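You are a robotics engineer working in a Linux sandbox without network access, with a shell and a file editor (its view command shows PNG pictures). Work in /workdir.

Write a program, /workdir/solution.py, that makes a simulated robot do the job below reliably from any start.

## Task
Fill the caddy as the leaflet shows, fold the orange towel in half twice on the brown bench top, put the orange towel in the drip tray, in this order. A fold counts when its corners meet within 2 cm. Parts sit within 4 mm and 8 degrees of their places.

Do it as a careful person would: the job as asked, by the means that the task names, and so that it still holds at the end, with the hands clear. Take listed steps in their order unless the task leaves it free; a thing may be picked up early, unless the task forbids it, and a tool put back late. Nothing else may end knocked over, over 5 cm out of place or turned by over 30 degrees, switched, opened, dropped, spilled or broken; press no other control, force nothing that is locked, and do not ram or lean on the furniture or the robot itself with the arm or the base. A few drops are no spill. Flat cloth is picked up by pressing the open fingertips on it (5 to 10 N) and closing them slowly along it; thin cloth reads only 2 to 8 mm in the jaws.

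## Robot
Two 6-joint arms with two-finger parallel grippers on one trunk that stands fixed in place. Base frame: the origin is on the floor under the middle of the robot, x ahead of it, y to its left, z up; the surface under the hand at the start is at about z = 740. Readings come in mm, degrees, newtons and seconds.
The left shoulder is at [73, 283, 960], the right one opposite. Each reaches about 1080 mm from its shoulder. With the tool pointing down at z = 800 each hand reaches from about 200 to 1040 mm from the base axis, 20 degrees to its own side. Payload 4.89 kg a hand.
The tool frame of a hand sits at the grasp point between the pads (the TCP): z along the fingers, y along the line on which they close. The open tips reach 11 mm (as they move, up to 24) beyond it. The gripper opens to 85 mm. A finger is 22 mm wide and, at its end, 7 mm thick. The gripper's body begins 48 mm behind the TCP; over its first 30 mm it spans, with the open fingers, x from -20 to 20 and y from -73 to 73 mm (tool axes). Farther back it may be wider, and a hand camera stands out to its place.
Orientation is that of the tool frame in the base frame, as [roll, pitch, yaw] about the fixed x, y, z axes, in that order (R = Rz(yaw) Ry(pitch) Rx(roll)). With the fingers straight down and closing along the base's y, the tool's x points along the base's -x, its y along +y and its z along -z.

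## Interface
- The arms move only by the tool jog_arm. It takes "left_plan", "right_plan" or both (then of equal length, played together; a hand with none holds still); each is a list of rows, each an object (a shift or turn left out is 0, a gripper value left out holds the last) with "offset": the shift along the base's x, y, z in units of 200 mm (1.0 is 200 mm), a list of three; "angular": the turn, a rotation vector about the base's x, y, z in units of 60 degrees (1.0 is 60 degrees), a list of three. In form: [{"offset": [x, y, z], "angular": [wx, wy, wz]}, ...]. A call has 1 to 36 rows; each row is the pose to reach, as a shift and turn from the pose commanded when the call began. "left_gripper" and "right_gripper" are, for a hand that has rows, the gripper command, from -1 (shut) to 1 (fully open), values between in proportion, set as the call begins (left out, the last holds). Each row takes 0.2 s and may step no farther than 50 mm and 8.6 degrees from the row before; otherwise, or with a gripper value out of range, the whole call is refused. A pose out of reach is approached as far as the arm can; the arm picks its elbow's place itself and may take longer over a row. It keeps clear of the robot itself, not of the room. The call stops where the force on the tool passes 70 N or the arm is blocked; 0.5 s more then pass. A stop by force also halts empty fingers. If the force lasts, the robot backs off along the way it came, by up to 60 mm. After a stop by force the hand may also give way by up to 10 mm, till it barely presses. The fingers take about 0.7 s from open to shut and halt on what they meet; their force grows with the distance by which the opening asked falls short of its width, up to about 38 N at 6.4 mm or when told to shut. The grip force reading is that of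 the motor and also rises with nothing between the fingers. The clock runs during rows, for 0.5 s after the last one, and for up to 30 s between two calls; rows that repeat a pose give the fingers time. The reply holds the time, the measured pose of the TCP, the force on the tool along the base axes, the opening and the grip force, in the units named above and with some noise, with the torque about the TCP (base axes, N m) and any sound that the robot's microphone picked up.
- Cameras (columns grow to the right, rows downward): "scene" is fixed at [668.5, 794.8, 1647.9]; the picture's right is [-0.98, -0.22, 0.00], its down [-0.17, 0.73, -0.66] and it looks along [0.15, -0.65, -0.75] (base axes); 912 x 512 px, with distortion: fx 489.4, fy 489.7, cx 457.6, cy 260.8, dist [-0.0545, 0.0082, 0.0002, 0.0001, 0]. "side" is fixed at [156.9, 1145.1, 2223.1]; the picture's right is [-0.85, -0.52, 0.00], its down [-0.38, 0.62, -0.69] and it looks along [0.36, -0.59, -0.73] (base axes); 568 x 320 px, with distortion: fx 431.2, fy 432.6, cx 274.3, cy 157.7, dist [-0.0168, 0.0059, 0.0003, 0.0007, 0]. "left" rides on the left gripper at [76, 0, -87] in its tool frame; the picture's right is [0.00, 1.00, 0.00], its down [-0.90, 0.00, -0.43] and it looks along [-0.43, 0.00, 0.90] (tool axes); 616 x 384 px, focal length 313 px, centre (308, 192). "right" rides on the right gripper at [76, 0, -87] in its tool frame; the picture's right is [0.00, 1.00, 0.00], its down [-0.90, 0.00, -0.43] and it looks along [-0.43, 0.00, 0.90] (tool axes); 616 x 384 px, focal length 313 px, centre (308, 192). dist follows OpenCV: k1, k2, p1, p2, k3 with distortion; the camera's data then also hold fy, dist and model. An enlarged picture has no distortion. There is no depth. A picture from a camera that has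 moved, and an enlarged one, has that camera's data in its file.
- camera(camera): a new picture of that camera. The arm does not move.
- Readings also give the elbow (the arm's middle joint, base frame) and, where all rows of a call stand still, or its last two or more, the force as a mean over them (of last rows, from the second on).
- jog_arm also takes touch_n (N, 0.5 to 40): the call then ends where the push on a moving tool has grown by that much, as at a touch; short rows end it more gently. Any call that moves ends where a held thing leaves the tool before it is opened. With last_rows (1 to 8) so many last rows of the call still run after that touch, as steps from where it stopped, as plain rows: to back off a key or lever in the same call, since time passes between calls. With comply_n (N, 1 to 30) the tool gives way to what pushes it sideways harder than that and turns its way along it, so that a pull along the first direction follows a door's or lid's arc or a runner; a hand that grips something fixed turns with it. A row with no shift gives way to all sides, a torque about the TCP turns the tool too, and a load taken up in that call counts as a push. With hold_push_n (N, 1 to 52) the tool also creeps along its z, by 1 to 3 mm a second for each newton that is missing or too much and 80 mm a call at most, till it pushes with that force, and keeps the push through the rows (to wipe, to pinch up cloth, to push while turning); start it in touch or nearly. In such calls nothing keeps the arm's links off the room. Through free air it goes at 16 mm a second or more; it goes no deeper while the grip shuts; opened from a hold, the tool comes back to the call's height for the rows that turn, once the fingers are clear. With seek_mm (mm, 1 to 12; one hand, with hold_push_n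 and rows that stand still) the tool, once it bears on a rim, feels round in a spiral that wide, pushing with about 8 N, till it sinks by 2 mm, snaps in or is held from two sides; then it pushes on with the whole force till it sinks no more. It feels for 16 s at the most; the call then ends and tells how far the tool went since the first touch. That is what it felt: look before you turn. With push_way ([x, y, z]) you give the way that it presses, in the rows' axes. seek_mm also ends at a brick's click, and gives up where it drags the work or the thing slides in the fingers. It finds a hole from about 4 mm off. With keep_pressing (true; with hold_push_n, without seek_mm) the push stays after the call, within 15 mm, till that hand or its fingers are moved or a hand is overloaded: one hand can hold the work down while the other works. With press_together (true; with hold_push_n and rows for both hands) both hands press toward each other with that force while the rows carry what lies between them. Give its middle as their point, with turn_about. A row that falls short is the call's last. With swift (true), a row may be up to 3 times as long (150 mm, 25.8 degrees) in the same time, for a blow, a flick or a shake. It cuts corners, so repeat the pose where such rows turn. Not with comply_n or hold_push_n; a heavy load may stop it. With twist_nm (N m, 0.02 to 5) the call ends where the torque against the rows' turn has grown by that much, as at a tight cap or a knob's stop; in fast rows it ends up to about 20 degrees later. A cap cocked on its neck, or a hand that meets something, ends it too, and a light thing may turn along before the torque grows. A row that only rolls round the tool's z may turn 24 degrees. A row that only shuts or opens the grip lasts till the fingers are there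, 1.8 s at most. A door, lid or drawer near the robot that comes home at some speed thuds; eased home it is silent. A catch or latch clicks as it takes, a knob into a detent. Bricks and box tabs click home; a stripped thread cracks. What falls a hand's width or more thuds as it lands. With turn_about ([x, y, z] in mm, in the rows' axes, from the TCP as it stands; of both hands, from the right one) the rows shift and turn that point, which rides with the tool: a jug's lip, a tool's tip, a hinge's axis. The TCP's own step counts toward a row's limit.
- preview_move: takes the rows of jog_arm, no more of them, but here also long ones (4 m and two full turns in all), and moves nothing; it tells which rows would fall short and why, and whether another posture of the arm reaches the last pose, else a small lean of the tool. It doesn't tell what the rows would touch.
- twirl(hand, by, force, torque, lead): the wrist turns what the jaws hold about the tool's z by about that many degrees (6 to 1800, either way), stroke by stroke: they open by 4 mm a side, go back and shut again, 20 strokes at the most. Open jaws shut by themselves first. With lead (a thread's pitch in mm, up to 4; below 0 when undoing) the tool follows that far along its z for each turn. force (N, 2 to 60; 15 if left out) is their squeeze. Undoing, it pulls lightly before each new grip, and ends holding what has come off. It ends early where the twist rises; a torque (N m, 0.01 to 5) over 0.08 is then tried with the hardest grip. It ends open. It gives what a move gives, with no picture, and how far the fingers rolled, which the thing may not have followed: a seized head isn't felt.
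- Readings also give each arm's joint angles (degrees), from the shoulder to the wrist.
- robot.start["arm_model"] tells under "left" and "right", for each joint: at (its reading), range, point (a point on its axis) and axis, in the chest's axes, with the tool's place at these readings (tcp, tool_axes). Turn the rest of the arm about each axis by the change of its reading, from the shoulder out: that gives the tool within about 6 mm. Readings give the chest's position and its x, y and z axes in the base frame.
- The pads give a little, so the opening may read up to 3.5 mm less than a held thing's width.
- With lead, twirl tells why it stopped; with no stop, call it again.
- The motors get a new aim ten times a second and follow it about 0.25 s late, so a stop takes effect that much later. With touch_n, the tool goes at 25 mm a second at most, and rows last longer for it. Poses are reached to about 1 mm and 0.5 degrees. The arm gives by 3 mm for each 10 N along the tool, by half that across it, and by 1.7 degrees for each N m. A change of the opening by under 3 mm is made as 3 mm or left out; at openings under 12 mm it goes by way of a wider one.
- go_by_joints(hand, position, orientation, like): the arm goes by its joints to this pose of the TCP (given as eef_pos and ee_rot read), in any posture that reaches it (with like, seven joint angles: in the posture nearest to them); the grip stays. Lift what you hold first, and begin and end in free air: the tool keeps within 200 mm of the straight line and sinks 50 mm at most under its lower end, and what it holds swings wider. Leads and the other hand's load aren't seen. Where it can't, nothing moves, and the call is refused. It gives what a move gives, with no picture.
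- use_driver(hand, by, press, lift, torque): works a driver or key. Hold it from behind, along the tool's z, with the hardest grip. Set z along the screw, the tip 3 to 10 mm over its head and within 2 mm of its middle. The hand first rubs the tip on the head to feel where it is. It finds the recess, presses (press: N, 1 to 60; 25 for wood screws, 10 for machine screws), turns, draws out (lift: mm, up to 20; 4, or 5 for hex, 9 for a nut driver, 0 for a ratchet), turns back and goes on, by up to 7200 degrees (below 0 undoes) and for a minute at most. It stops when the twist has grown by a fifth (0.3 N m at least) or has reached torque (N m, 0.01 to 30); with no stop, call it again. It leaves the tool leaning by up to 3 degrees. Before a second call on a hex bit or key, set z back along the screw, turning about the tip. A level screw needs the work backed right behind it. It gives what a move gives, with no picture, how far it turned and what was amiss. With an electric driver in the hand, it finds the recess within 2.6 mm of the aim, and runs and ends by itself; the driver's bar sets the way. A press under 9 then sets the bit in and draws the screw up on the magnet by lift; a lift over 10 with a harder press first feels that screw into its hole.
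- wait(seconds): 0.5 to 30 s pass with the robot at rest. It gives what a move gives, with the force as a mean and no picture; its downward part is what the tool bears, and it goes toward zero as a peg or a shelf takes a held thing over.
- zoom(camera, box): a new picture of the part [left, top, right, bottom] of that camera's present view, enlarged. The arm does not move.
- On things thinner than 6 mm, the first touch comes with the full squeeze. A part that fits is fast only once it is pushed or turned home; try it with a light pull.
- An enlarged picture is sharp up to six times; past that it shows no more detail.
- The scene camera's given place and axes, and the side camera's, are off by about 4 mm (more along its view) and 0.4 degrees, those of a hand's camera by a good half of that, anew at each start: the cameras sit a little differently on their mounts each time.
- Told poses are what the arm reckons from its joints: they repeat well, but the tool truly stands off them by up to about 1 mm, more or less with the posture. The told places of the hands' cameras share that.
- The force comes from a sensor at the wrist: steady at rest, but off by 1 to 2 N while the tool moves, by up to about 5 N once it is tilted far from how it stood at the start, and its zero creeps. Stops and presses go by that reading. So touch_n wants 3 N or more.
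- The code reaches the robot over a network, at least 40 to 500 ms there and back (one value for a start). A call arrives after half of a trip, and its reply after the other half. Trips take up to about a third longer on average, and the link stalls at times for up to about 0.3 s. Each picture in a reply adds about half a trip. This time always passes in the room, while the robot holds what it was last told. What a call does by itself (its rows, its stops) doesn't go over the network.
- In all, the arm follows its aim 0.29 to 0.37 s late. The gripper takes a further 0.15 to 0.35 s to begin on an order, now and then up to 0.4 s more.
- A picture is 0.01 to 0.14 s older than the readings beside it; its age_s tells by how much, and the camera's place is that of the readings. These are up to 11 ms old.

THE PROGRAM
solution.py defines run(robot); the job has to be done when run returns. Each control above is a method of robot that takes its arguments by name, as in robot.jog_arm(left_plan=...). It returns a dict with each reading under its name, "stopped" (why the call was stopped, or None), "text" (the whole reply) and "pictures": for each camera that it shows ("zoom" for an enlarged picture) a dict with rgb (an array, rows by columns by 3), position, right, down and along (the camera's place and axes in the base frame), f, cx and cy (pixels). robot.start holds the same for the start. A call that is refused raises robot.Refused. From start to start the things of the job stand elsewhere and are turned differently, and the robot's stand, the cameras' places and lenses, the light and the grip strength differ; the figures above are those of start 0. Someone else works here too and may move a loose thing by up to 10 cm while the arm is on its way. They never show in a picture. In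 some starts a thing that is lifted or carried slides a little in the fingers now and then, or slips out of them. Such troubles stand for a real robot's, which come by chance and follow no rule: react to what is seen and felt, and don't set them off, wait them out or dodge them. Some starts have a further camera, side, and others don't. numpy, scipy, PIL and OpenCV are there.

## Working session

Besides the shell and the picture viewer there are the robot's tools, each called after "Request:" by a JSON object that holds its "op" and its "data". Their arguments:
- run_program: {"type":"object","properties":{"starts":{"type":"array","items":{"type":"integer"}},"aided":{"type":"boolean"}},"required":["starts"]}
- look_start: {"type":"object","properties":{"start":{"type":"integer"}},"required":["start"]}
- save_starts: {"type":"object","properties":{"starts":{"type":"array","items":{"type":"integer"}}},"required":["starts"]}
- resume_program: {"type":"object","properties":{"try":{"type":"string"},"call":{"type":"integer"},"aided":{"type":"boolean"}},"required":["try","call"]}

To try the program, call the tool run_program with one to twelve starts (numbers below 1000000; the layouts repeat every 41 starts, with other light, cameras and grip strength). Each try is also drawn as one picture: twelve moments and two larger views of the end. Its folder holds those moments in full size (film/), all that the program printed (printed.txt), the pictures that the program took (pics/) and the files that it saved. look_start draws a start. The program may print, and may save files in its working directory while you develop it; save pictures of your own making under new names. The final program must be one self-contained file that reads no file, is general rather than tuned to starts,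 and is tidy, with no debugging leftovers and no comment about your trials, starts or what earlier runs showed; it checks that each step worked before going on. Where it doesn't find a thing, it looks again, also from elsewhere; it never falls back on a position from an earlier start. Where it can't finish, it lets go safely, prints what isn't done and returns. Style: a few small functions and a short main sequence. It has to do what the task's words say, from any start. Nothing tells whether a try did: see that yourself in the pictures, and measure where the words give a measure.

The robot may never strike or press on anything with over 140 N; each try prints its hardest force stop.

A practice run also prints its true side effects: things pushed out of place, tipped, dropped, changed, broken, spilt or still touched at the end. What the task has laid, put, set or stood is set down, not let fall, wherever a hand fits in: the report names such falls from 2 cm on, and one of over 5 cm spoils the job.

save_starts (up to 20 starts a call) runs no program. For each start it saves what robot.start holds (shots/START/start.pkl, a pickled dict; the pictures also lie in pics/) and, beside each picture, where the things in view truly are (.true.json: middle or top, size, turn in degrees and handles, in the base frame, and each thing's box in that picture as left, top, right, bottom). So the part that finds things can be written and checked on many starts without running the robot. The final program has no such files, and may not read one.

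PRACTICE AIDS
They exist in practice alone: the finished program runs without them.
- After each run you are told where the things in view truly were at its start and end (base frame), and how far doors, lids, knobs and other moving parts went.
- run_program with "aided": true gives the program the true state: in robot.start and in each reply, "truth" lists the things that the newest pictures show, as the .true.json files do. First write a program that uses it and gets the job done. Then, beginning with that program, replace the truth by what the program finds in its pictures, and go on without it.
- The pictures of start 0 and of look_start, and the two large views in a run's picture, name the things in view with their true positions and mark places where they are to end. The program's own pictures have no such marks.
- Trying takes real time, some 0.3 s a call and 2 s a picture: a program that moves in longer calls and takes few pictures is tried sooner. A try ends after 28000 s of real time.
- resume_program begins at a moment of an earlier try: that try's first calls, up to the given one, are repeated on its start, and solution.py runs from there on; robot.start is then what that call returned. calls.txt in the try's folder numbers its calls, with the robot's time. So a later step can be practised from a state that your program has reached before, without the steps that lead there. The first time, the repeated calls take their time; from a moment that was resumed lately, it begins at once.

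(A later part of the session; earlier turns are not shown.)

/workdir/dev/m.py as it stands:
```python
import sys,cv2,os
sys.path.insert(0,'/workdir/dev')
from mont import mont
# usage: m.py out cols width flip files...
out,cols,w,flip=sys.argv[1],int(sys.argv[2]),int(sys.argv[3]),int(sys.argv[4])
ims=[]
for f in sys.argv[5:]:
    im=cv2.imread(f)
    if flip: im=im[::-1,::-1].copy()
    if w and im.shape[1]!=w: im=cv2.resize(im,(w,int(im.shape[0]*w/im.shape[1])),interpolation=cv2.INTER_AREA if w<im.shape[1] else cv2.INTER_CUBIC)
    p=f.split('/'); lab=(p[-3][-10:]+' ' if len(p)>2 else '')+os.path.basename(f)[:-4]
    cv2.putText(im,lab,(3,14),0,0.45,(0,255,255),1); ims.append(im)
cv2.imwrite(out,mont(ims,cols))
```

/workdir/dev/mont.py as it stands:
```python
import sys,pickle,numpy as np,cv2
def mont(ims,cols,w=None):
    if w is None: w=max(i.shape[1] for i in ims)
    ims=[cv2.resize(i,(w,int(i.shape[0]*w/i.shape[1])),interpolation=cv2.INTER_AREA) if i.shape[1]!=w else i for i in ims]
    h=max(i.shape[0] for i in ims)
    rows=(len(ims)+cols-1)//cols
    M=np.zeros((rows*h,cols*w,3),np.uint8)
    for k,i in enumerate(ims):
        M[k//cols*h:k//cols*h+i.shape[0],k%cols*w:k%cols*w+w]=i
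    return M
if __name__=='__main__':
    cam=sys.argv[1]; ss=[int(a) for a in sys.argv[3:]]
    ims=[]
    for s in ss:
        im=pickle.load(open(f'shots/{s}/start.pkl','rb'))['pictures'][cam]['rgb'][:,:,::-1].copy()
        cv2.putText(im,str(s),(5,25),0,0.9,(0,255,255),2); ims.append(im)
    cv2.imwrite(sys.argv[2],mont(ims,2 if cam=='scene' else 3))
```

Request:
{"op": "run_program", "data": {"starts": [500,503,506,509,512,515,518,521,524,527,530,532]}}

```text
start 500: the program ran to its end; ended at 628 s after 268 calls; force stops 0; side effects: none; picture: runs/127_start500/film.png
truly, at the start (base frame, mm): mains filter middle [976.0, 219.0, 767.0], turned -106.0 degrees; grease tub middle [868.0, 522.0, 759.0], turned -56.0 degrees; blanking cap middle [878.0, 275.0, 750.0], turned -87.0 degrees; door catch middle [932.0, 298.0, 754.0], turned -79.0 degrees; sealed bearing middle [854.0, 355.0, 747.0], turned -85.0 degrees; thermostat middle [1024.0, 514.0, 755.0], turned -110.0 degrees; tape reel middle [934.0, 428.0, 748.0], turned -99.0 degrees; motor brush middle [852.0, 450.0, 754.0], turned -103.0 degrees; orange towel middle [805.0, -15.0, 744.0], its own corners [[671.0, -225.0, 743.0], [944.0, -225.0, 743.0], [953.0, 192.0, 743.0], [657.0, 194.0, 744.0]], 99% lying open; brown bench top top [960.0, 0.0, 740.0], turned -90.0 degrees; drip top [796.0, -415.0, 744.0], turned -97.0 degrees
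truly, at the end (base frame, mm): mains filter middle [758.0, 467.0, 777.0], turned -89.0 degrees; grease tub middle [759.0, 402.0, 768.0], turned -90.0 degrees; blanking cap middle [758.0, 338.0, 760.0], turned -87.0 degrees; door catch middle [757.0, 272.0, 764.0], turned -90.0 degrees; sealed bearing middle [681.0, 467.0, 757.0], turned -89.0 degrees; thermostat middle [680.0, 403.0, 765.0], turned -91.0 degrees; tape reel middle [680.0, 338.0, 758.0], turned -99.0 degrees; motor brush middle [680.0, 273.0, 764.0], turned -90.0 degrees; orange towel middle [803.0, -423.0, 756.0], its own corners [[700.0, -478.0, 747.0], [693.0, -478.0, 753.0], [692.0, -475.0, 759.0], [701.0, -481.0, 765.0]], 26% lying open; brown bench top top [960.0, 0.0, 740.0], turned -90.0 degrees; drip top [796.0, -415.0, 744.0], turned -97.0 degrees; drip tray middle [796.0, -415.0, 752.0], turned -97.0 degrees; spares caddy middle [710.0, 370.0, 748.0], turned -90.0 degrees; leaflet middle [1134.0, 189.0, 873.0], turned -99.0 degrees
The caddy is filled and the folded towel lies in the tray.

start 503: the program ran to its end; ended at 808 s after 368 calls; force stops 0; side effects: none; picture: runs/127_start503/film.png
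truly, at the start (base frame, mm): mains filter middle [926.0, 250.0, 767.0], turned -71.0 degrees; grease tub middle [873.0, 541.0, 759.0], turned -91.0 degrees; blanking cap middle [852.0, 268.0, 750.0], turned -107.0 degrees; door catch middle [996.0, 236.0, 754.0], turned -105.0 degrees; sealed bearing middle [837.0, 348.0, 747.0], turned -96.0 degrees; thermostat middle [930.0, 487.0, 755.0], turned -86.0 degrees; tape reel middle [984.0, 371.0, 748.0], turned -74.0 degrees; motor brush middle [873.0, 468.0, 754.0], turned -57.0 degrees; orange towel middle [805.0, -15.0, 744.0], its own corners [[671.0, -225.0, 743.0], [944.0, -225.0, 743.0], [953.0, 192.0, 743.0], [657.0, 194.0, 744.0]], 99% lying open; brown bench top top [960.0, 0.0, 740.0], turned -90.0 degrees; drip top [857.0, -420.0, 744.0], turned -76.0 degrees; spares caddy middle [710.0, 370.0, 748.0], turned -90.0 degrees
truly, at the end (base frame, mm): mains filter middle [758.0, 468.0, 777.0], turned -88.0 degrees; grease tub middle [758.0, 403.0, 768.0], turned -90.0 degrees; blanking cap middle [757.0, 338.0, 760.0], turned -106.0 degrees; door catch middle [759.0, 273.0, 764.0], turned -90.0 degrees; sealed bearing middle [680.0, 468.0, 757.0], turned -98.0 degrees; thermostat middle [680.0, 402.0, 765.0], turned -90.0 degrees; tape reel middle [680.0, 338.0, 758.0], turned -74.0 degrees; motor brush middle [680.0, 272.0, 764.0], turned -90.0 degrees; orange towel middle [865.0, -424.0, 755.0], its own corners [[781.0, -509.0, 747.0], [778.0, -513.0, 753.0], [777.0, -510.0, 759.0], [791.0, -513.0, 766.0]], 26% lying open; brown bench top top [960.0, 0.0, 740.0], turned -90.0 degrees; drip top [857.0, -420.0, 744.0], turned -76.0 degrees; drip tray middle [857.0, -420.0, 752.0], turned -76.0 degrees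; spares caddy middle [710.0, 370.0, 748.0], turned -90.0 degrees
The caddy is filled and the folded towel lies in the tray.

start 506: the program ran to its end; ended at 753 s after 400 calls; force stops 0; side effects: none; picture: runs/127_start506/film.png
truly, at the start (base frame, mm): mains filter middle [890.0, 215.0, 767.0], turned -82.0 degrees; grease tub middle [844.0, 528.0, 759.0], turned -60.0 degrees; blanking cap middle [839.0, 258.0, 750.0], turned -81.0 degrees; door catch middle [953.0, 302.0, 754.0], turned -105.0 degrees; sealed bearing middle [858.0, 339.0, 747.0], turned -76.0 degrees; thermostat middle [952.0, 507.0, 755.0], turned -103.0 degrees; tape reel middle [953.0, 375.0, 748.0], turned -84.0 degrees; motor brush middle [866.0, 419.0, 754.0], turned -95.0 degrees; orange towel middle [805.0, -15.0, 744.0], its own corners [[671.0, -225.0, 743.0], [944.0, -225.0, 743.0], [953.0, 192.0, 743.0], [657.0, 194.0, 744.0]], 99% lying open; brown bench top top [960.0, 0.0, 740.0], turned -90.0 degrees; drip top [767.0, -427.0, 744.0], turned -96.0 degrees; spares caddy middle [710.0, 370.0, 748.0], turned -90.0 degrees
truly, at the end (base frame, mm): mains filter middle [758.0, 468.0, 777.0], turned -90.0 degrees; grease tub middle [757.0, 403.0, 768.0], turned -88.0 degrees; blanking cap middle [757.0, 338.0, 760.0], turned -79.0 degrees; door catch middle [758.0, 272.0, 764.0], turned -90.0 degrees; sealed bearing middle [681.0, 468.0, 757.0], turned -77.0 degrees; thermostat middle [679.0, 403.0, 765.0], turned -90.0 degrees; tape reel middle [680.0, 338.0, 758.0], turned -88.0 degrees; motor brush middle [679.0, 272.0, 764.0], turned -90.0 degrees; orange towel middle [782.0, -435.0, 757.0], its own corners [[679.0, -496.0, 747.0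], [675.0, -493.0, 752.0], [675.0, -491.0, 759.0], [681.0, -496.0, 765.0]], 26% lying open; brown bench top top [960.0, 0.0, 740.0], turned -90.0 degrees; drip top [767.0, -427.0, 744.0], turned -96.0 degrees; drip tray middle [767.0, -427.0, 752.0], turned -96.0 degrees; spares caddy middle [710.0, 370.0, 748.0], turned -90.0 degrees
The caddy is filled and the folded towel lies in the tray.

start 509: the program ran to its end; ended at 573 s after 265 calls; force stops 0; side effects: none; picture: runs/127_start509/film.png
truly, at the start (base frame, mm): mains filter middle [932.0, 265.0, 767.0], turned -84.0 degrees; grease tub middle [851.0, 493.0, 759.0], turned -88.0 degrees; blanking cap middle [912.0, 220.0, 750.0], turned -85.0 degrees; door catch middle [933.0, 329.0, 754.0], turned -82.0 degrees; sealed bearing middle [864.0, 337.0, 747.0], turned -74.0 degrees; thermostat middle [935.0, 511.0, 755.0], turned -74.0 degrees; tape reel middle [966.0, 438.0, 748.0], turned -88.0 degrees; motor brush middle [851.0, 422.0, 754.0], turned -77.0 degrees; orange towel middle [805.0, -15.0, 744.0], its own corners [[671.0, -225.0, 743.0], [944.0, -225.0, 743.0], [953.0, 192.0, 743.0], [657.0, 194.0, 744.0]], 99% lying open; brown bench top top [960.0, 0.0, 740.0], turned -90.0 degrees; drip top [878.0, -381.0, 744.0], turned -102.0 degrees; spares caddy middle [710.0, 370.0, 748.0], turned -90.0 degrees
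truly, at the end (base frame, mm): mains filter middle [758.0, 468.0, 777.0], turned -91.0 degrees; grease tub middle [759.0, 403.0, 768.0], turned -89.0 degrees; blanking cap middle [757.0, 337.0, 760.0], turned -85.0 degrees; door catch middle [758.0, 271.0, 764.0], turned -90.0 degrees; sealed bearing middle [680.0, 467.0, 757.0], turned -74.0 degrees; thermostat middle [681.0, 402.0, 765.0], turned -89.0 degrees; tape reel middle [680.0, 338.0, 758.0], turned -89.0 degrees; motor brush middle [680.0, 273.0, 764.0], turned -90.0 degrees; orange towel middle [885.0, -390.0, 756.0], its own corners [[776.0, -439.0, 747.0], [772.0, -438.0, 753.0], [771.0, -437.0, 759.0], [783.0, -444.0, 765.0]], 26% lying open; brown bench top top [960.0, 0.0, 740.0], turned -90.0 degrees; drip top [878.0, -381.0, 744.0], turned -102.0 degrees; spares caddy middle [710.0, 370.0, 748.0], turned -90.0 degrees; drip tray middle [878.0, -381.0, 752.0], turned -102.0 degrees
The caddy is filled and the folded towel lies in the tray.

start 512: the program ran to its end; ended at 598 s after 301 calls; force stops 0; side effects: none; picture: runs/127_start512/film.png
truly, at the start (base frame, mm): mains filter middle [875.0, 219.0, 767.0], turned -44.0 degrees; grease tub middle [846.0, 518.0, 759.0], turned -74.0 degrees; blanking cap middle [885.0, 269.0, 750.0], turned -81.0 degrees; door catch middle [941.0, 274.0, 754.0], turned -72.0 degrees; sealed bearing middle [846.0, 332.0, 747.0], turned -87.0 degrees; thermostat middle [936.0, 503.0, 755.0], turned -74.0 degrees; tape reel middle [920.0, 413.0, 748.0], turned -90.0 degrees; motor brush middle [816.0, 400.0, 754.0], turned -90.0 degrees; orange towel middle [805.0, -15.0, 744.0], its own corners [[671.0, -225.0, 743.0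], [944.0, -225.0, 743.0], [953.0, 192.0, 743.0], [657.0, 194.0, 744.0]], 99% lying open; brown bench top top [960.0, 0.0, 740.0], turned -90.0 degrees; drip top [838.0, -379.0, 744.0], turned -91.0 degrees; spares caddy middle [710.0, 370.0, 748.0], turned -90.0 degrees; drip tray middle [838.0, -379.0, 752.0], turned -91.0 degrees
truly, at the end (base frame, mm): mains filter middle [758.0, 467.0, 777.0], turned -90.0 degrees; grease tub middle [757.0, 403.0, 768.0], turned -89.0 degrees; blanking cap middle [758.0, 338.0, 760.0], turned -80.0 degrees; door catch middle [759.0, 272.0, 764.0], turned -89.0 degrees; sealed bearing middle [681.0, 468.0, 757.0], turned -88.0 degrees; thermostat middle [680.0, 403.0, 765.0], turned -90.0 degrees; tape reel middle [680.0, 338.0, 758.0], turned -90.0 degrees; motor brush middle [680.0, 273.0, 764.0], turned -90.0 degrees; orange towel middle [852.0, -384.0, 755.0], its own corners [[753.0, -452.0, 747.0], [748.0, -450.0, 753.0], [747.0, -448.0, 759.0], [758.0, -453.0, 766.0]], 27% lying open; brown bench top top [960.0, 0.0, 740.0], turned -90.0 degrees; drip top [838.0, -379.0, 744.0], turned -91.0 degrees; drip tray middle [838.0, -379.0, 752.0], turned -91.0 degrees; spares caddy middle [710.0, 370.0, 748.0], turned -90.0 degrees
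The caddy is filled and the folded towel lies in the tray.

start 515: the program ran to its end; ended at 551 s after 273 calls; force stops 0; side effects: none; picture: runs/127_start515/film.png
truly, at the start (base frame, mm): mains filter middle [917.0, 239.0, 767.0], turned -43.0 degrees; grease tub middle [860.0, 520.0, 759.0], turned -83.0 degrees; blanking cap middle [850.0, 223.0, 750.0], turned -42.0 degrees; door catch middle [958.0, 332.0, 754.0], turned -74.0 degrees; sealed bearing middle [862.0, 358.0, 747.0], turned -90.0 degrees; thermostat middle [1009.0, 515.0, 755.0], turned -85.0 degrees; tape reel middle [965.0, 408.0, 748.0], turned -77.0 degrees; motor brush middle [824.0, 428.0, 754.0], turned -96.0 degrees; orange towel middle [805.0, -15.0, 744.0], its own corners [[671.0, -225.0, 743.0], [944.0, -225.0, 743.0], [953.0, 192.0, 743.0], [657.0, 194.0, 744.0]], 99% lying open; brown bench top top [960.0, 0.0, 740.0], turned -90.0 degrees; drip top [829.0, -430.0, 744.0], turned -104.0 degrees; spares caddy middle [710.0, 370.0, 748.0], turned -90.0 degrees
truly, at the end (base frame, mm): mains filter middle [758.0, 468.0, 777.0], turned -89.0 degrees; grease tub middle [758.0, 403.0, 768.0], turned -90.0 degrees; blanking cap middle [757.0, 338.0, 760.0], turned -42.0 degrees; door catch middle [758.0, 273.0, 764.0], turned -90.0 degrees; sealed bearing middle [680.0, 468.0, 757.0], turned -90.0 degrees; thermostat middle [680.0, 403.0, 765.0], turned -88.0 degrees; tape reel middle [680.0, 338.0, 758.0], turned -85.0 degrees; motor brush middle [679.0, 271.0, 764.0], turned -90.0 degrees; orange towel middle [840.0, -439.0, 755.0], its own corners [[728.0, -480.0, 747.0], [725.0, -480.0, 753.0], [724.0, -477.0, 759.0], [734.0, -485.0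, 766.0]], 26% lying open; brown bench top top [960.0, 0.0, 740.0], turned -90.0 degrees; drip top [829.0, -430.0, 744.0], turned -104.0 degrees; drip tray middle [829.0, -430.0, 752.0], turned -104.0 degrees; spares caddy middle [710.0, 370.0, 748.0], turned -90.0 degrees
The caddy is filled and the folded towel lies in the tray.

start 518: the program ran to its end; ended at 572 s after 281 calls; force stops 0; side effects: none; picture: runs/127_start518/film.png
truly, at the start (base frame, mm): mains filter middle [991.0, 190.0, 767.0], turned -110.0 degrees; grease tub middle [871.0, 504.0, 759.0], turned -60.0 degrees; blanking cap middle [832.0, 266.0, 750.0], turned -104.0 degrees; door catch middle [964.0, 254.0, 754.0], turned -52.0 degrees; sealed bearing middle [870.0, 342.0, 747.0], turned -73.0 degrees; thermostat middle [943.0, 524.0, 755.0], turned -93.0 degrees; tape reel middle [984.0, 458.0, 748.0], turned -101.0 degrees; motor brush middle [921.0, 423.0, 754.0], turned -78.0 degrees; orange towel middle [805.0, -15.0, 744.0], its own corners [[671.0, -225.0, 743.0], [944.0, -225.0, 743.0], [953.0, 192.0, 743.0], [657.0, 194.0, 744.0]], 99% lying open; brown bench top top [960.0, 0.0, 740.0], turned -90.0 degrees; drip top [825.0, -419.0, 744.0], turned -76.0 degrees; spares caddy middle [710.0, 370.0, 748.0], turned -90.0 degrees
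truly, at the end (base frame, mm): mains filter middle [758.0, 468.0, 777.0], turned -90.0 degrees; grease tub middle [758.0, 402.0, 768.0], turned -89.0 degrees; blanking cap middle [759.0, 338.0, 760.0], turned -104.0 degrees; door catch middle [758.0, 272.0, 764.0], turned -90.0 degrees; sealed bearing middle [680.0, 468.0, 757.0], turned -73.0 degrees; thermostat middle [680.0, 403.0, 765.0], turned -88.0 degrees; tape reel middle [681.0, 338.0, 758.0], turned -100.0 degrees; motor brush middle [680.0, 273.0, 764.0], turned -90.0 degrees; orange towel middle [837.0, -422.0, 755.0], its own corners [[758.0, -510.0, 747.0], [754.0, -513.0, 753.0], [753.0, -511.0, 759.0], [764.0, -512.0, 766.0]], 26% lying open; brown bench top top [960.0, 0.0, 740.0], turned -90.0 degrees; drip top [825.0, -419.0, 744.0], turned -76.0 degrees; drip tray middle [825.0, -419.0, 752.0], turned -76.0 degrees; spares caddy middle [710.0, 370.0, 748.0], turned -90.0 degrees
The caddy is filled and the folded towel lies in the tray.

start 521: the program ran to its end; ended at 572 s after 272 calls; force stops 0; side effects: none; picture: runs/127_start521/film.png
truly, at the start (base frame, mm): mains filter middle [835.0, 226.0, 767.0], turned -102.0 degrees; grease tub middle [843.0, 518.0, 759.0], turned -97.0 degrees; blanking cap middle [909.0, 233.0, 750.0], turned -86.0 degrees; door catch middle [979.0, 335.0, 754.0], turned -92.0 degrees; sealed bearing middle [846.0, 346.0, 747.0], turned -75.0 degrees; thermostat middle [991.0, 510.0, 755.0], turned -86.0 degrees; tape reel middle [955.0, 409.0, 748.0], turned -103.0 degrees; motor brush middle [930.0, 307.0, 754.0], turned -108.0 degrees; orange towel middle [805.0, -15.0, 744.0], its own corners [[671.0, -225.0, 743.0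], [944.0, -225.0, 743.0], [953.0, 192.0, 743.0], [657.0, 194.0, 744.0]], 99% lying open; brown bench top top [960.0, 0.0, 740.0], turned -90.0 degrees; drip top [884.0, -426.0, 744.0], turned -81.0 degrees; spares caddy middle [710.0, 370.0, 748.0], turned -90.0 degrees
truly, at the end (base frame, mm): mains filter middle [758.0, 468.0, 777.0], turned -91.0 degrees; grease tub middle [758.0, 402.0, 768.0], turned -88.0 degrees; blanking cap middle [758.0, 338.0, 760.0], turned -84.0 degrees; door catch middle [758.0, 272.0, 764.0], turned -90.0 degrees; sealed bearing middle [681.0, 468.0, 757.0], turned -75.0 degrees; thermostat middle [679.0, 403.0, 765.0], turned -89.0 degrees; tape reel middle [680.0, 339.0, 758.0], turned -102.0 degrees; motor brush middle [679.0, 272.0, 764.0], turned -90.0 degrees; orange towel middle [888.0, -433.0, 756.0], its own corners [[802.0, -516.0, 747.0], [795.0, -515.0, 752.0], [795.0, -512.0, 759.0], [809.0, -517.0, 766.0]], 26% lying open; brown bench top top [960.0, 0.0, 740.0], turned -90.0 degrees; drip top [884.0, -426.0, 744.0], turned -81.0 degrees; spares caddy middle [710.0, 370.0, 748.0], turned -90.0 degrees; drip tray middle [884.0, -426.0, 752.0], turned -81.0 degrees
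The caddy is filled and the folded towel lies in the tray.

start 524: the program ran to its end; ended at 551 s after 263 calls; force stops 0; side effects: none; picture: runs/127_start524/film.png
truly, at the start (base frame, mm): mains filter middle [860.0, 221.0, 767.0], turned -98.0 degrees; grease tub middle [844.0, 487.0, 759.0], turned -64.0 degrees; blanking cap middle [847.0, 290.0, 750.0], turned -73.0 degrees; door catch middle [939.0, 249.0, 754.0], turned -77.0 degrees; sealed bearing middle [861.0, 351.0, 747.0], turned -98.0 degrees; thermostat middle [858.0, 548.0, 755.0], turned -83.0 degrees; tape reel middle [982.0, 444.0, 748.0], turned -79.0 degrees; motor brush middle [949.0, 341.0, 754.0], turned -54.0 degrees; orange towel middle [805.0, -15.0, 744.0], its own corners [[671.0, -225.0, 743.0], [944.0, -225.0, 743.0], [953.0, 192.0, 743.0], [657.0, 194.0, 744.0]], 99% lying open; brown bench top top [960.0, 0.0, 740.0], turned -90.0 degrees; drip top [781.0, -398.0, 744.0], turned -74.0 degrees; spares caddy middle [710.0, 370.0, 748.0], turned -90.0 degrees
truly, at the end (base frame, mm): mains filter middle [758.0, 467.0, 777.0], turned -92.0 degrees; grease tub middle [759.0, 403.0, 768.0], turned -89.0 degrees; blanking cap middle [758.0, 337.0, 760.0], turned -73.0 degrees; door catch middle [759.0, 273.0, 764.0], turned -90.0 degrees; sealed bearing middle [681.0, 467.0, 757.0], turned -98.0 degrees; thermostat middle [681.0, 403.0, 765.0], turned -90.0 degrees; tape reel middle [679.0, 338.0, 758.0], turned -79.0 degrees; motor brush middle [680.0, 273.0, 764.0], turned -90.0 degrees; orange towel middle [793.0, -396.0, 756.0], its own corners [[715.0, -486.0, 747.0], [709.0, -487.0, 753.0], [710.0, -486.0, 759.0], [722.0, -487.0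, 766.0]], 26% lying open; brown bench top top [960.0, 0.0, 740.0], turned -90.0 degrees; drip top [781.0, -398.0, 744.0], turned -74.0 degrees; drip tray middle [781.0, -398.0, 752.0], turned -74.0 degrees; spares caddy middle [710.0, 370.0, 748.0], turned -90.0 degrees
The caddy is filled and the folded towel lies in the tray.

start 527: the program ran to its end; ended at 569 s after 271 calls; force stops 0; side effects: none; picture: runs/127_start527/film.png
truly, at the start (base frame, mm): mains filter middle [932.0, 255.0, 767.0], turned -86.0 degrees; grease tub middle [881.0, 537.0, 759.0], turned -81.0 degrees; blanking cap middle [850.0, 256.0, 750.0], turned -109.0 degrees; door catch middle [926.0, 322.0, 754.0], turned -95.0 degrees; sealed bearing middle [853.0, 355.0, 747.0], turned -83.0 degrees; thermostat middle [957.0, 504.0, 755.0], turned -92.0 degrees; tape reel middle [940.0, 421.0, 748.0], turned -78.0 degrees; motor brush middle [872.0, 448.0, 754.0], turned -87.0 degrees; orange towel middle [805.0, -15.0, 744.0], its own corners [[671.0, -225.0, 743.0], [944.0, -225.0, 743.0], [953.0, 192.0, 743.0], [657.0, 194.0, 744.0]], 99% lying open; brown bench top top [960.0, 0.0, 740.0], turned -90.0 degrees; drip top [865.0, -429.0, 744.0], turned -77.0 degrees; spares caddy middle [710.0, 370.0, 748.0], turned -90.0 degrees; leaflet middle [1093.0, 309.0, 873.0], turned -89.0 degrees
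truly, at the end (base frame, mm): mains filter middle [758.0, 467.0, 777.0], turned -89.0 degrees; grease tub middle [759.0, 403.0, 768.0], turned -91.0 degrees; blanking cap middle [758.0, 338.0, 760.0], turned -110.0 degrees; door catch middle [757.0, 271.0, 764.0], turned -90.0 degrees; sealed bearing middle [680.0, 467.0, 757.0], turned -83.0 degrees; thermostat middle [680.0, 402.0, 765.0], turned -90.0 degrees; tape reel middle [680.0, 338.0, 758.0], turned -79.0 degrees; motor brush middle [681.0, 273.0, 764.0], turned -91.0 degrees; orange towel middle [875.0, -435.0, 756.0], its own corners [[793.0, -521.0, 747.0], [789.0, -522.0, 753.0], [788.0, -520.0, 759.0], [800.0, -524.0, 766.0]], 26% lying open; brown bench top top [960.0, 0.0, 740.0], turned -90.0 degrees; drip top [865.0, -429.0, 744.0], turned -77.0 degrees; drip tray middle [865.0, -429.0, 752.0], turned -77.0 degrees; spares caddy middle [710.0, 370.0, 748.0], turned -90.0 degrees; leaflet middle [1093.0, 309.0, 873.0], turned -89.0 degrees
The caddy is filled and the folded towel lies in the tray.

start 530: the program ran to its end; ended at 584 s after 274 calls; force stops 0; side effects: none; picture: runs/127_start530/film.png
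truly, at the start (base frame, mm): mains filter middle [911.0, 241.0, 767.0], turned -80.0 degrees; grease tub middle [884.0, 506.0, 759.0], turned -87.0 degrees; blanking cap middle [828.0, 253.0, 750.0], turned -74.0 degrees; door catch middle [962.0, 300.0, 754.0], turned -74.0 degrees; sealed bearing middle [874.0, 344.0, 747.0], turned -85.0 degrees; thermostat middle [968.0, 538.0, 755.0], turned -80.0 degrees; tape reel middle [919.0, 431.0, 748.0], turned -84.0 degrees; motor brush middle [854.0, 424.0, 754.0], turned -88.0 degrees; orange towel middle [805.0, -15.0, 744.0], its own corners [[671.0, -225.0, 743.0], [944.0, -225.0, 743.0], [953.0, 192.0, 743.0], [657.0, 194.0, 744.0]], 99% lying open; brown bench top top [960.0, 0.0, 740.0], turned -90.0 degrees; drip top [803.0, -393.0, 744.0], turned -73.0 degrees; spares caddy middle [710.0, 370.0, 748.0], turned -90.0 degrees; drip tray middle [803.0, -393.0, 752.0], turned -73.0 degrees
truly, at the end (base frame, mm): mains filter middle [759.0, 468.0, 777.0], turned -90.0 degrees; grease tub middle [757.0, 403.0, 768.0], turned -90.0 degrees; blanking cap middle [757.0, 337.0, 760.0], turned -75.0 degrees; door catch middle [758.0, 271.0, 764.0], turned -90.0 degrees; sealed bearing middle [681.0, 468.0, 757.0], turned -86.0 degrees; thermostat middle [681.0, 403.0, 765.0], turned -89.0 degrees; tape reel middle [680.0, 338.0, 758.0], turned -84.0 degrees; motor brush middle [679.0, 272.0, 764.0], turned -90.0 degrees; orange towel middle [812.0, -398.0, 755.0], its own corners [[737.0, -489.0, 747.0], [732.0, -493.0, 753.0], [731.0, -492.0, 759.0], [743.0, -492.0, 766.0]], 26% lying open; brown bench top top [960.0, 0.0, 740.0], turned -90.0 degrees; drip top [803.0, -393.0, 744.0], turned -73.0 degrees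; drip tray middle [803.0, -393.0, 752.0], turned -73.0 degrees; spares caddy middle [710.0, 370.0, 748.0], turned -90.0 degrees
The caddy is filled and the folded towel lies in the tray.

start 532: the program ran to its end; ended at 681 s after 313 calls; force stops 0; side effects: none; picture: runs/127_start532/film.png
truly, at the start (base frame, mm): mains filter middle [910.0, 258.0, 767.0], turned -98.0 degrees; grease tub middle [834.0, 521.0, 759.0], turned -72.0 degrees; blanking cap middle [837.0, 242.0, 750.0], turned -66.0 degrees; door catch middle [934.0, 344.0, 754.0], turned -84.0 degrees; sealed bearing middle [848.0, 348.0, 747.0], turned -94.0 degrees; thermostat middle [961.0, 494.0, 755.0], turned -58.0 degrees; tape reel middle [970.0, 424.0, 748.0], turned -82.0 degrees; motor brush middle [879.0, 437.0, 754.0], turned -82.0 degrees; orange towel middle [805.0, -15.0, 744.0], its own corners [[671.0, -225.0, 743.0], [944.0, -225.0, 743.0], [953.0, 192.0, 743.0], [657.0, 194.0, 744.0]], 99% lying open; brown bench top top [960.0, 0.0, 740.0], turned -90.0 degrees; drip top [792.0, -421.0, 744.0], turned -86.0 degrees; spares caddy middle [710.0, 370.0, 748.0], turned -90.0 degrees
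truly, at the end (base frame, mm): mains filter middle [758.0, 467.0, 777.0], turned -88.0 degrees; grease tub middle [757.0, 402.0, 768.0], turned -90.0 degrees; blanking cap middle [756.0, 337.0, 760.0], turned -66.0 degrees; door catch middle [758.0, 272.0, 764.0], turned -90.0 degrees; sealed bearing middle [680.0, 468.0, 757.0], turned -94.0 degrees; thermostat middle [680.0, 402.0, 765.0], turned -89.0 degrees; tape reel middle [680.0, 339.0, 758.0], turned -82.0 degrees; motor brush middle [680.0, 272.0, 764.0], turned -90.0 degrees; orange towel middle [805.0, -423.0, 755.0], its own corners [[711.0, -494.0, 747.0], [708.0, -496.0, 753.0], [706.0, -495.0, 759.0], [718.0, -500.0, 765.0]], 26% lying open; brown bench top top [960.0, 0.0, 740.0], turned -90.0 degrees; drip top [792.0, -421.0, 744.0], turned -86.0 degrees; drip tray middle [792.0, -421.0, 752.0], turned -86.0 degrees; spares caddy middle [710.0, 370.0, 748.0], turned -90.0 degrees
The caddy is filled and the folded towel lies in the tray.
```

```bash
cd /workdir; cmp solution.py final_v3.py && echo same; python3 - <<'F'
import glob,re
for d in sorted(glob.glob('runs/127_*')):
    L=[l.split()[-1] for l in open(d+'/calls.txt') if l.strip()]
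    s=''.join({'jog_arm':'.','camera':'C','zoom':'z'}[x] for x in L)
    s=re.sub(r'\.+',lambda m:str(len(m.group())) if len(m.group())>1 else '',s)
    print(d[-3:],s.replace('C',' C'))
F
ls runs/127_start503/pics | grep png | tr '\n' ' '; echo; ls runs/127_start506/pics | grep png | tr '\n' ' '; cat runs/127_start506/printed.txt
```

```text
same
500  C C C C C Czzz9z5 Czzz12z Czzz9z Czzz9z Czzz12z5 Czzz12z5 Czzz9z5 Czzz9z7zz8z11z9zz7z6z C2zz8z5z7 C
503  C C C C C Czzz9z5 Czzz55 Czzz9z Czzz9z Czzz7 Czzz6 Czzz9z Czzz7 Czzz9z5 Czzz12z5 Czzz12z5 Czzz9z7zz8z11z9zz7z6z C2zz8z5z7 C
506  C C C C C Czzz55 Czzz55 Czzz9z5 Czzz9z Czzz9z Czzz9z Czzz9z5 Czzz9z5 Czzz9z5 Czzz6 Czzz9z7zz8z11z9zz7z6zz C2zzz8z5z7 C
509  C C C C C Czzz9z5 Czzz12z Czzz9z Czzz9z Czzz9z5 Czzz12z5 Czzz9z5 Czzz9z7zz8z11z9zz7z6z C2zz8z5z7 C
512  C C C C C Czzz9z5 Czzz27z Czzz27z Czzz9z Czzz12z5 Czzz12z5 Czzz9z5 Czzz9z7zz8z11z9zz7z6z C2zz8z5z7 C
515  C C C C C Czzz9z5 Czzz9z Czzz9z Czzz9z Czzz9z5 Czzz9z5 Czzz Czzz15z5 Czzz9z7zz8z11z9zz7z6z C2zz8z5z7 C
518  C C C C C Czzz9z5 Czzz27z Czzz10z Czzz9z Czzz9z5 Czzz12z5 Czzz9z5 Czzz9z7zz8z11z9zz7z6z C2zz8z5z7 C
521  C C C C C Czzz6 Czzz9z5 Czzz9z Czzz9z Czzz9z Czzz9z5 Czzz9z5 Czzz9z5 Czzz9z7zz8z11z9zz7z6z C2zz8z5z7 C
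524  C C C C C Czzz9z5 Czzz9z Czzz9z Czzz9z Czzz9z5 Czzz9z5 Czzz9z5 Czzz9z7zz8z11z9zz7z6zz C2zzz8z5z7 C
527  C C C C C Czzz9z5 Czzz9z Czzz21z Czzz9z Czzz9z5 Czzz9z5 Czzz9z5 Czzz9z7zz8z11z9zz7z6z C2zz8z5z7 C
530  C C C C C Czzz9z5 Czzz21z Czzz9z Czzz9z Czzz9z5 Czzz12z5 Czzz9z5 Czzz9z7zz8z11z9zz7z6z C2zz8z5z7 C
532  C C C C C Czzz21z5 Czzz27z Czzz9z Czzz27z Czzz9z5 Czzz12z5 Czzz12z5 Czzz9z7zz8z11z9zz7z6z C2zz8z5z7 C
000_left.png 000_right.png 000_scene.png 000_side.png 002_left.png 004_left.png 007_left.png 010_left.png 012_left.png 015_left.png 017_zoom.png 020_zoom.png 022_zoom.png 035_zoom.png 043_left.png 046_zoom.png 049_zoom.png 051_zoom.png 119_left.png 121_zoom.png 124_zoom.png 126_zoom.png 138_zoom.png 140_left.png 142_zoom.png 145_zoom.png 147_zoom.png 158_zoom.png 160_left.png 163_zoom.png 165_zoom.png 167_zoom.png 176_left.png 179_zoom.png 181_zoom.png 183_zoom.png 191_left.png 193_zoom.png 196_zoom.png 198_zoom.png 209_zoom.png 211_left.png 213_zoom.png 216_zoom.png 218_zoom.png 226_left.png 229_zoom.png 231_zoom.png 233_zoom.png 244_zoom.png 250_left.png 253_zoom.png 255_zoom.png 257_zoom.png 271_zoom.png 277_left.png 280_zoom.png 282_zoom.png 284_zoom.png 298_zoom.png 304_left.png 306_zoom.png 309_zoom.png 311_zoom.png 321_zoom.png 330_zoom.png 332_zoom.png 342_zoom.png 355_zoom.png 365_zoom.png 367_zoom.png 376_zoom.png 383_zoom.png 385_right.png 389_zoom.png 391_zoom.png 400_zoom.png 407_zoom.png 415_right.png 
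000_left.png 000_right.png 000_scene.png 000_side.png 002_left.png 004_left.png 007_left.png 009_left.png 012_left.png 014_left.png 017_zoom.png 020_zoom.png 022_zoom.png 091_left.png 094_zoom.png 097_zoom.png 099_zoom.png 163_left.png 166_zoom.png 169_zoom.png 171_zoom.png 182_zoom.png 189_left.png 191_zoom.png 194_zoom.png 196_zoom.png 207_zoom.png 209_left.png 211_zoom.png 214_zoom.png 216_zoom.png 227_zoom.png 229_left.png 231_zoom.png 234_zoom.png 236_zoom.png 247_zoom.png 249_left.png 251_zoom.png 254_zoom.png 256_zoom.png 267_zoom.png 273_left.png 275_zoom.png 278_zoom.png 280_zoom.png 290_zoom.png 297_left.png 299_zoom.png 301_zoom.png 303_zoom.png 314_zoom.png 321_left.png 323_zoom.png 325_zoom.png 327_zoom.png 334_left.png 336_zoom.png 339_zoom.png 341_zoom.png 351_zoom.png 360_zoom.png 362_zoom.png 371_zoom.png 384_zoom.png 395_zoom.png 397_zoom.png 406_zoom.png 413_zoom.png 415_zoom.png 417_right.png 420_zoom.png 422_zoom.png 425_zoom.png 434_zoom.png 440_zoom.png 449_right.png The caddy is filled and the folded towel lies in the tray.
```

View /workdir/runs/127_start506/film.png

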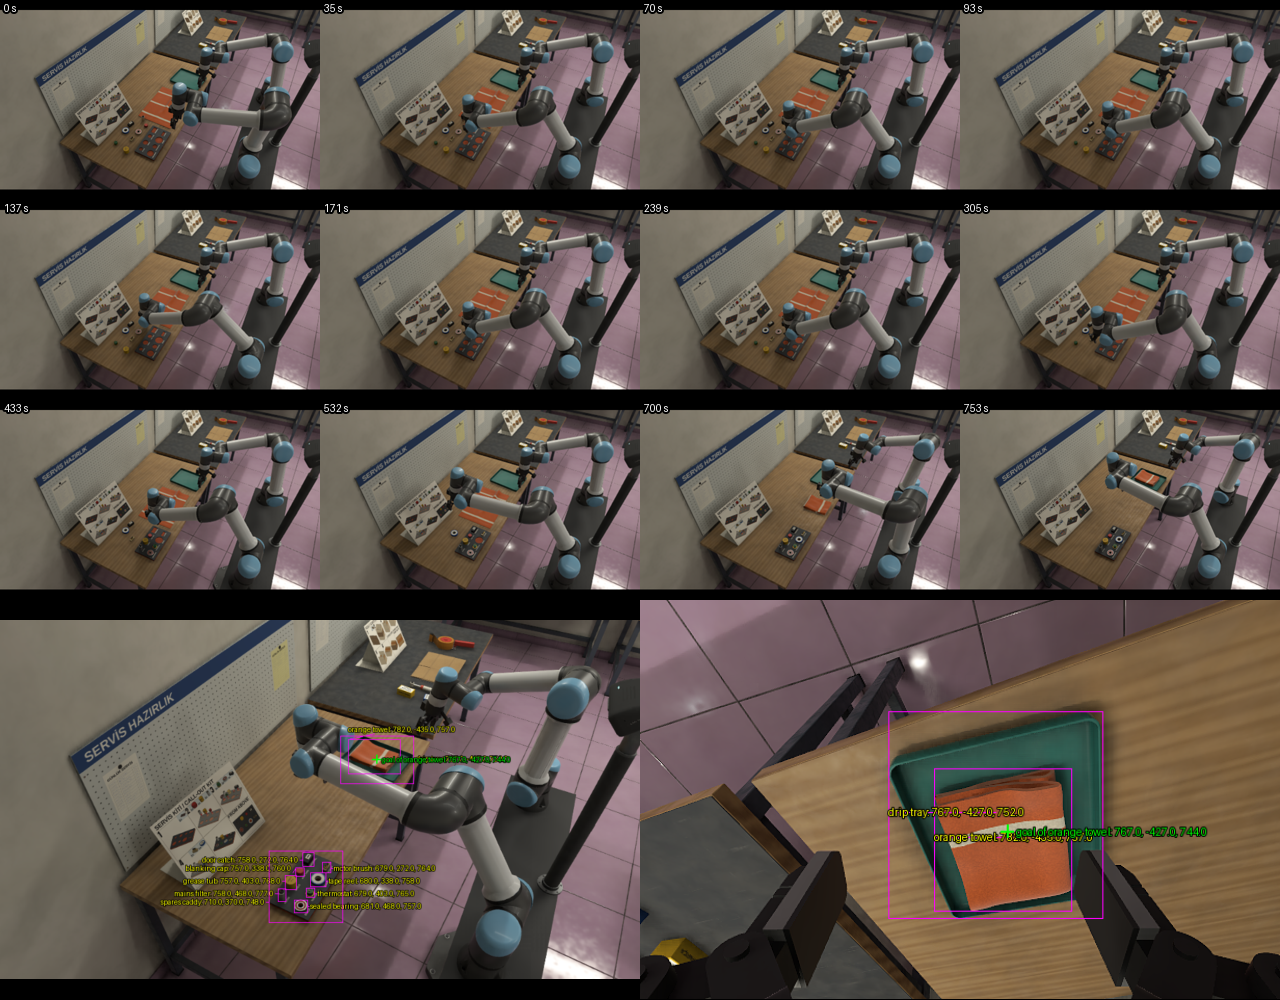

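```bash
cd /workdir; d=runs/127_start503/pics; python3 dev/m.py v/a.png 3 420 0 $d/160_left.png $d/176_left.png $d/191_left.png $d/211_left.png $d/226_left.png $d/250_left.png; awk '$1>=145 && $1<=165' runs/127_start503/calls.txt | tr '\n' ';'; echo; awk '$1>=180 && $1<=196' runs/127_start503/calls.txt | tr '\n' ';'; grep -n "open(\|LOG\|truth\|print(" solution.py; python3 -m py_compile solution.py && echo compiles
```

```text
145 299.1 s jog_arm;146 299.4 s camera;147 302.5 s jog_arm;148 302.9 s zoom;149 313.4 s jog_arm;150 313.7 s zoom;151 316.3 s jog_arm;152 316.6 s zoom;153 319.4 s jog_arm;154 321.7 s jog_arm;155 323.5 s jog_arm;156 325.6 s jog_arm;157 326.9 s jog_arm;158 329.5 s jog_arm;159 329.8 s camera;160 332.6 s jog_arm;161 333.0 s zoom;162 341.9 s jog_arm;163 342.2 s zoom;164 344.9 s jog_arm;165 345.2 s zoom;
180 385.2 s jog_arm;181 385.5 s zoom;182 387.8 s jog_arm;183 388.1 s zoom;184 390.1 s jog_arm;185 392.0 s jog_arm;186 394.2 s jog_arm;187 396.3 s jog_arm;188 398.6 s jog_arm;189 400.0 s jog_arm;190 402.1 s jog_arm;191 402.6 s camera;192 406.0 s jog_arm;193 406.2 s zoom;194 415.6 s jog_arm;195 415.9 s zoom;196 418.2 s jog_arm;1028:    print("Not done: " + "; ".join(undone) if undone else "The caddy is filled and the folded towel lies in the tray.")
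compiles
```

View /workdir/v/a.png

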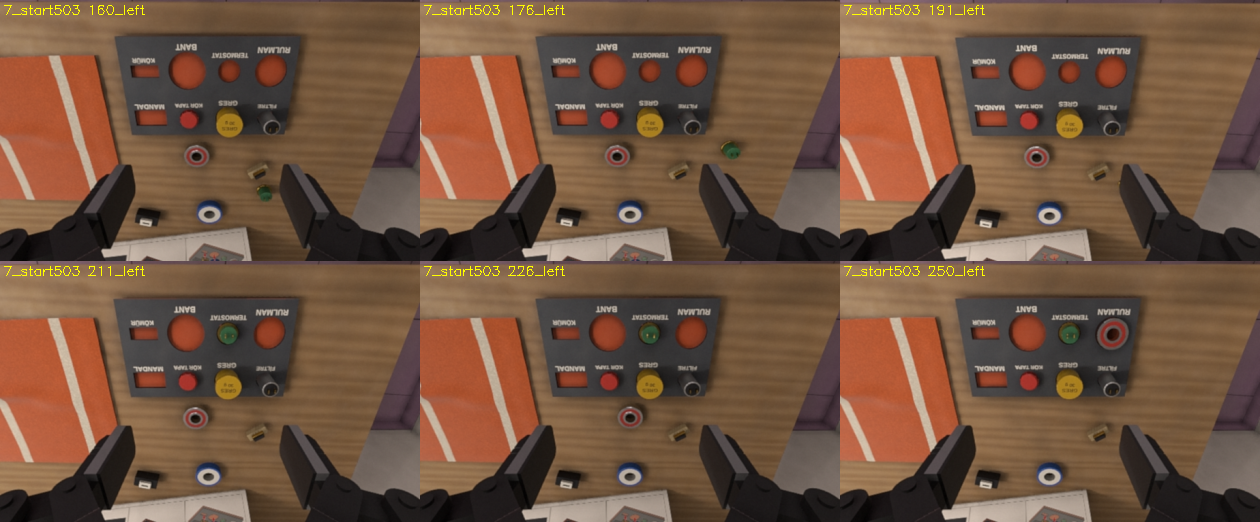

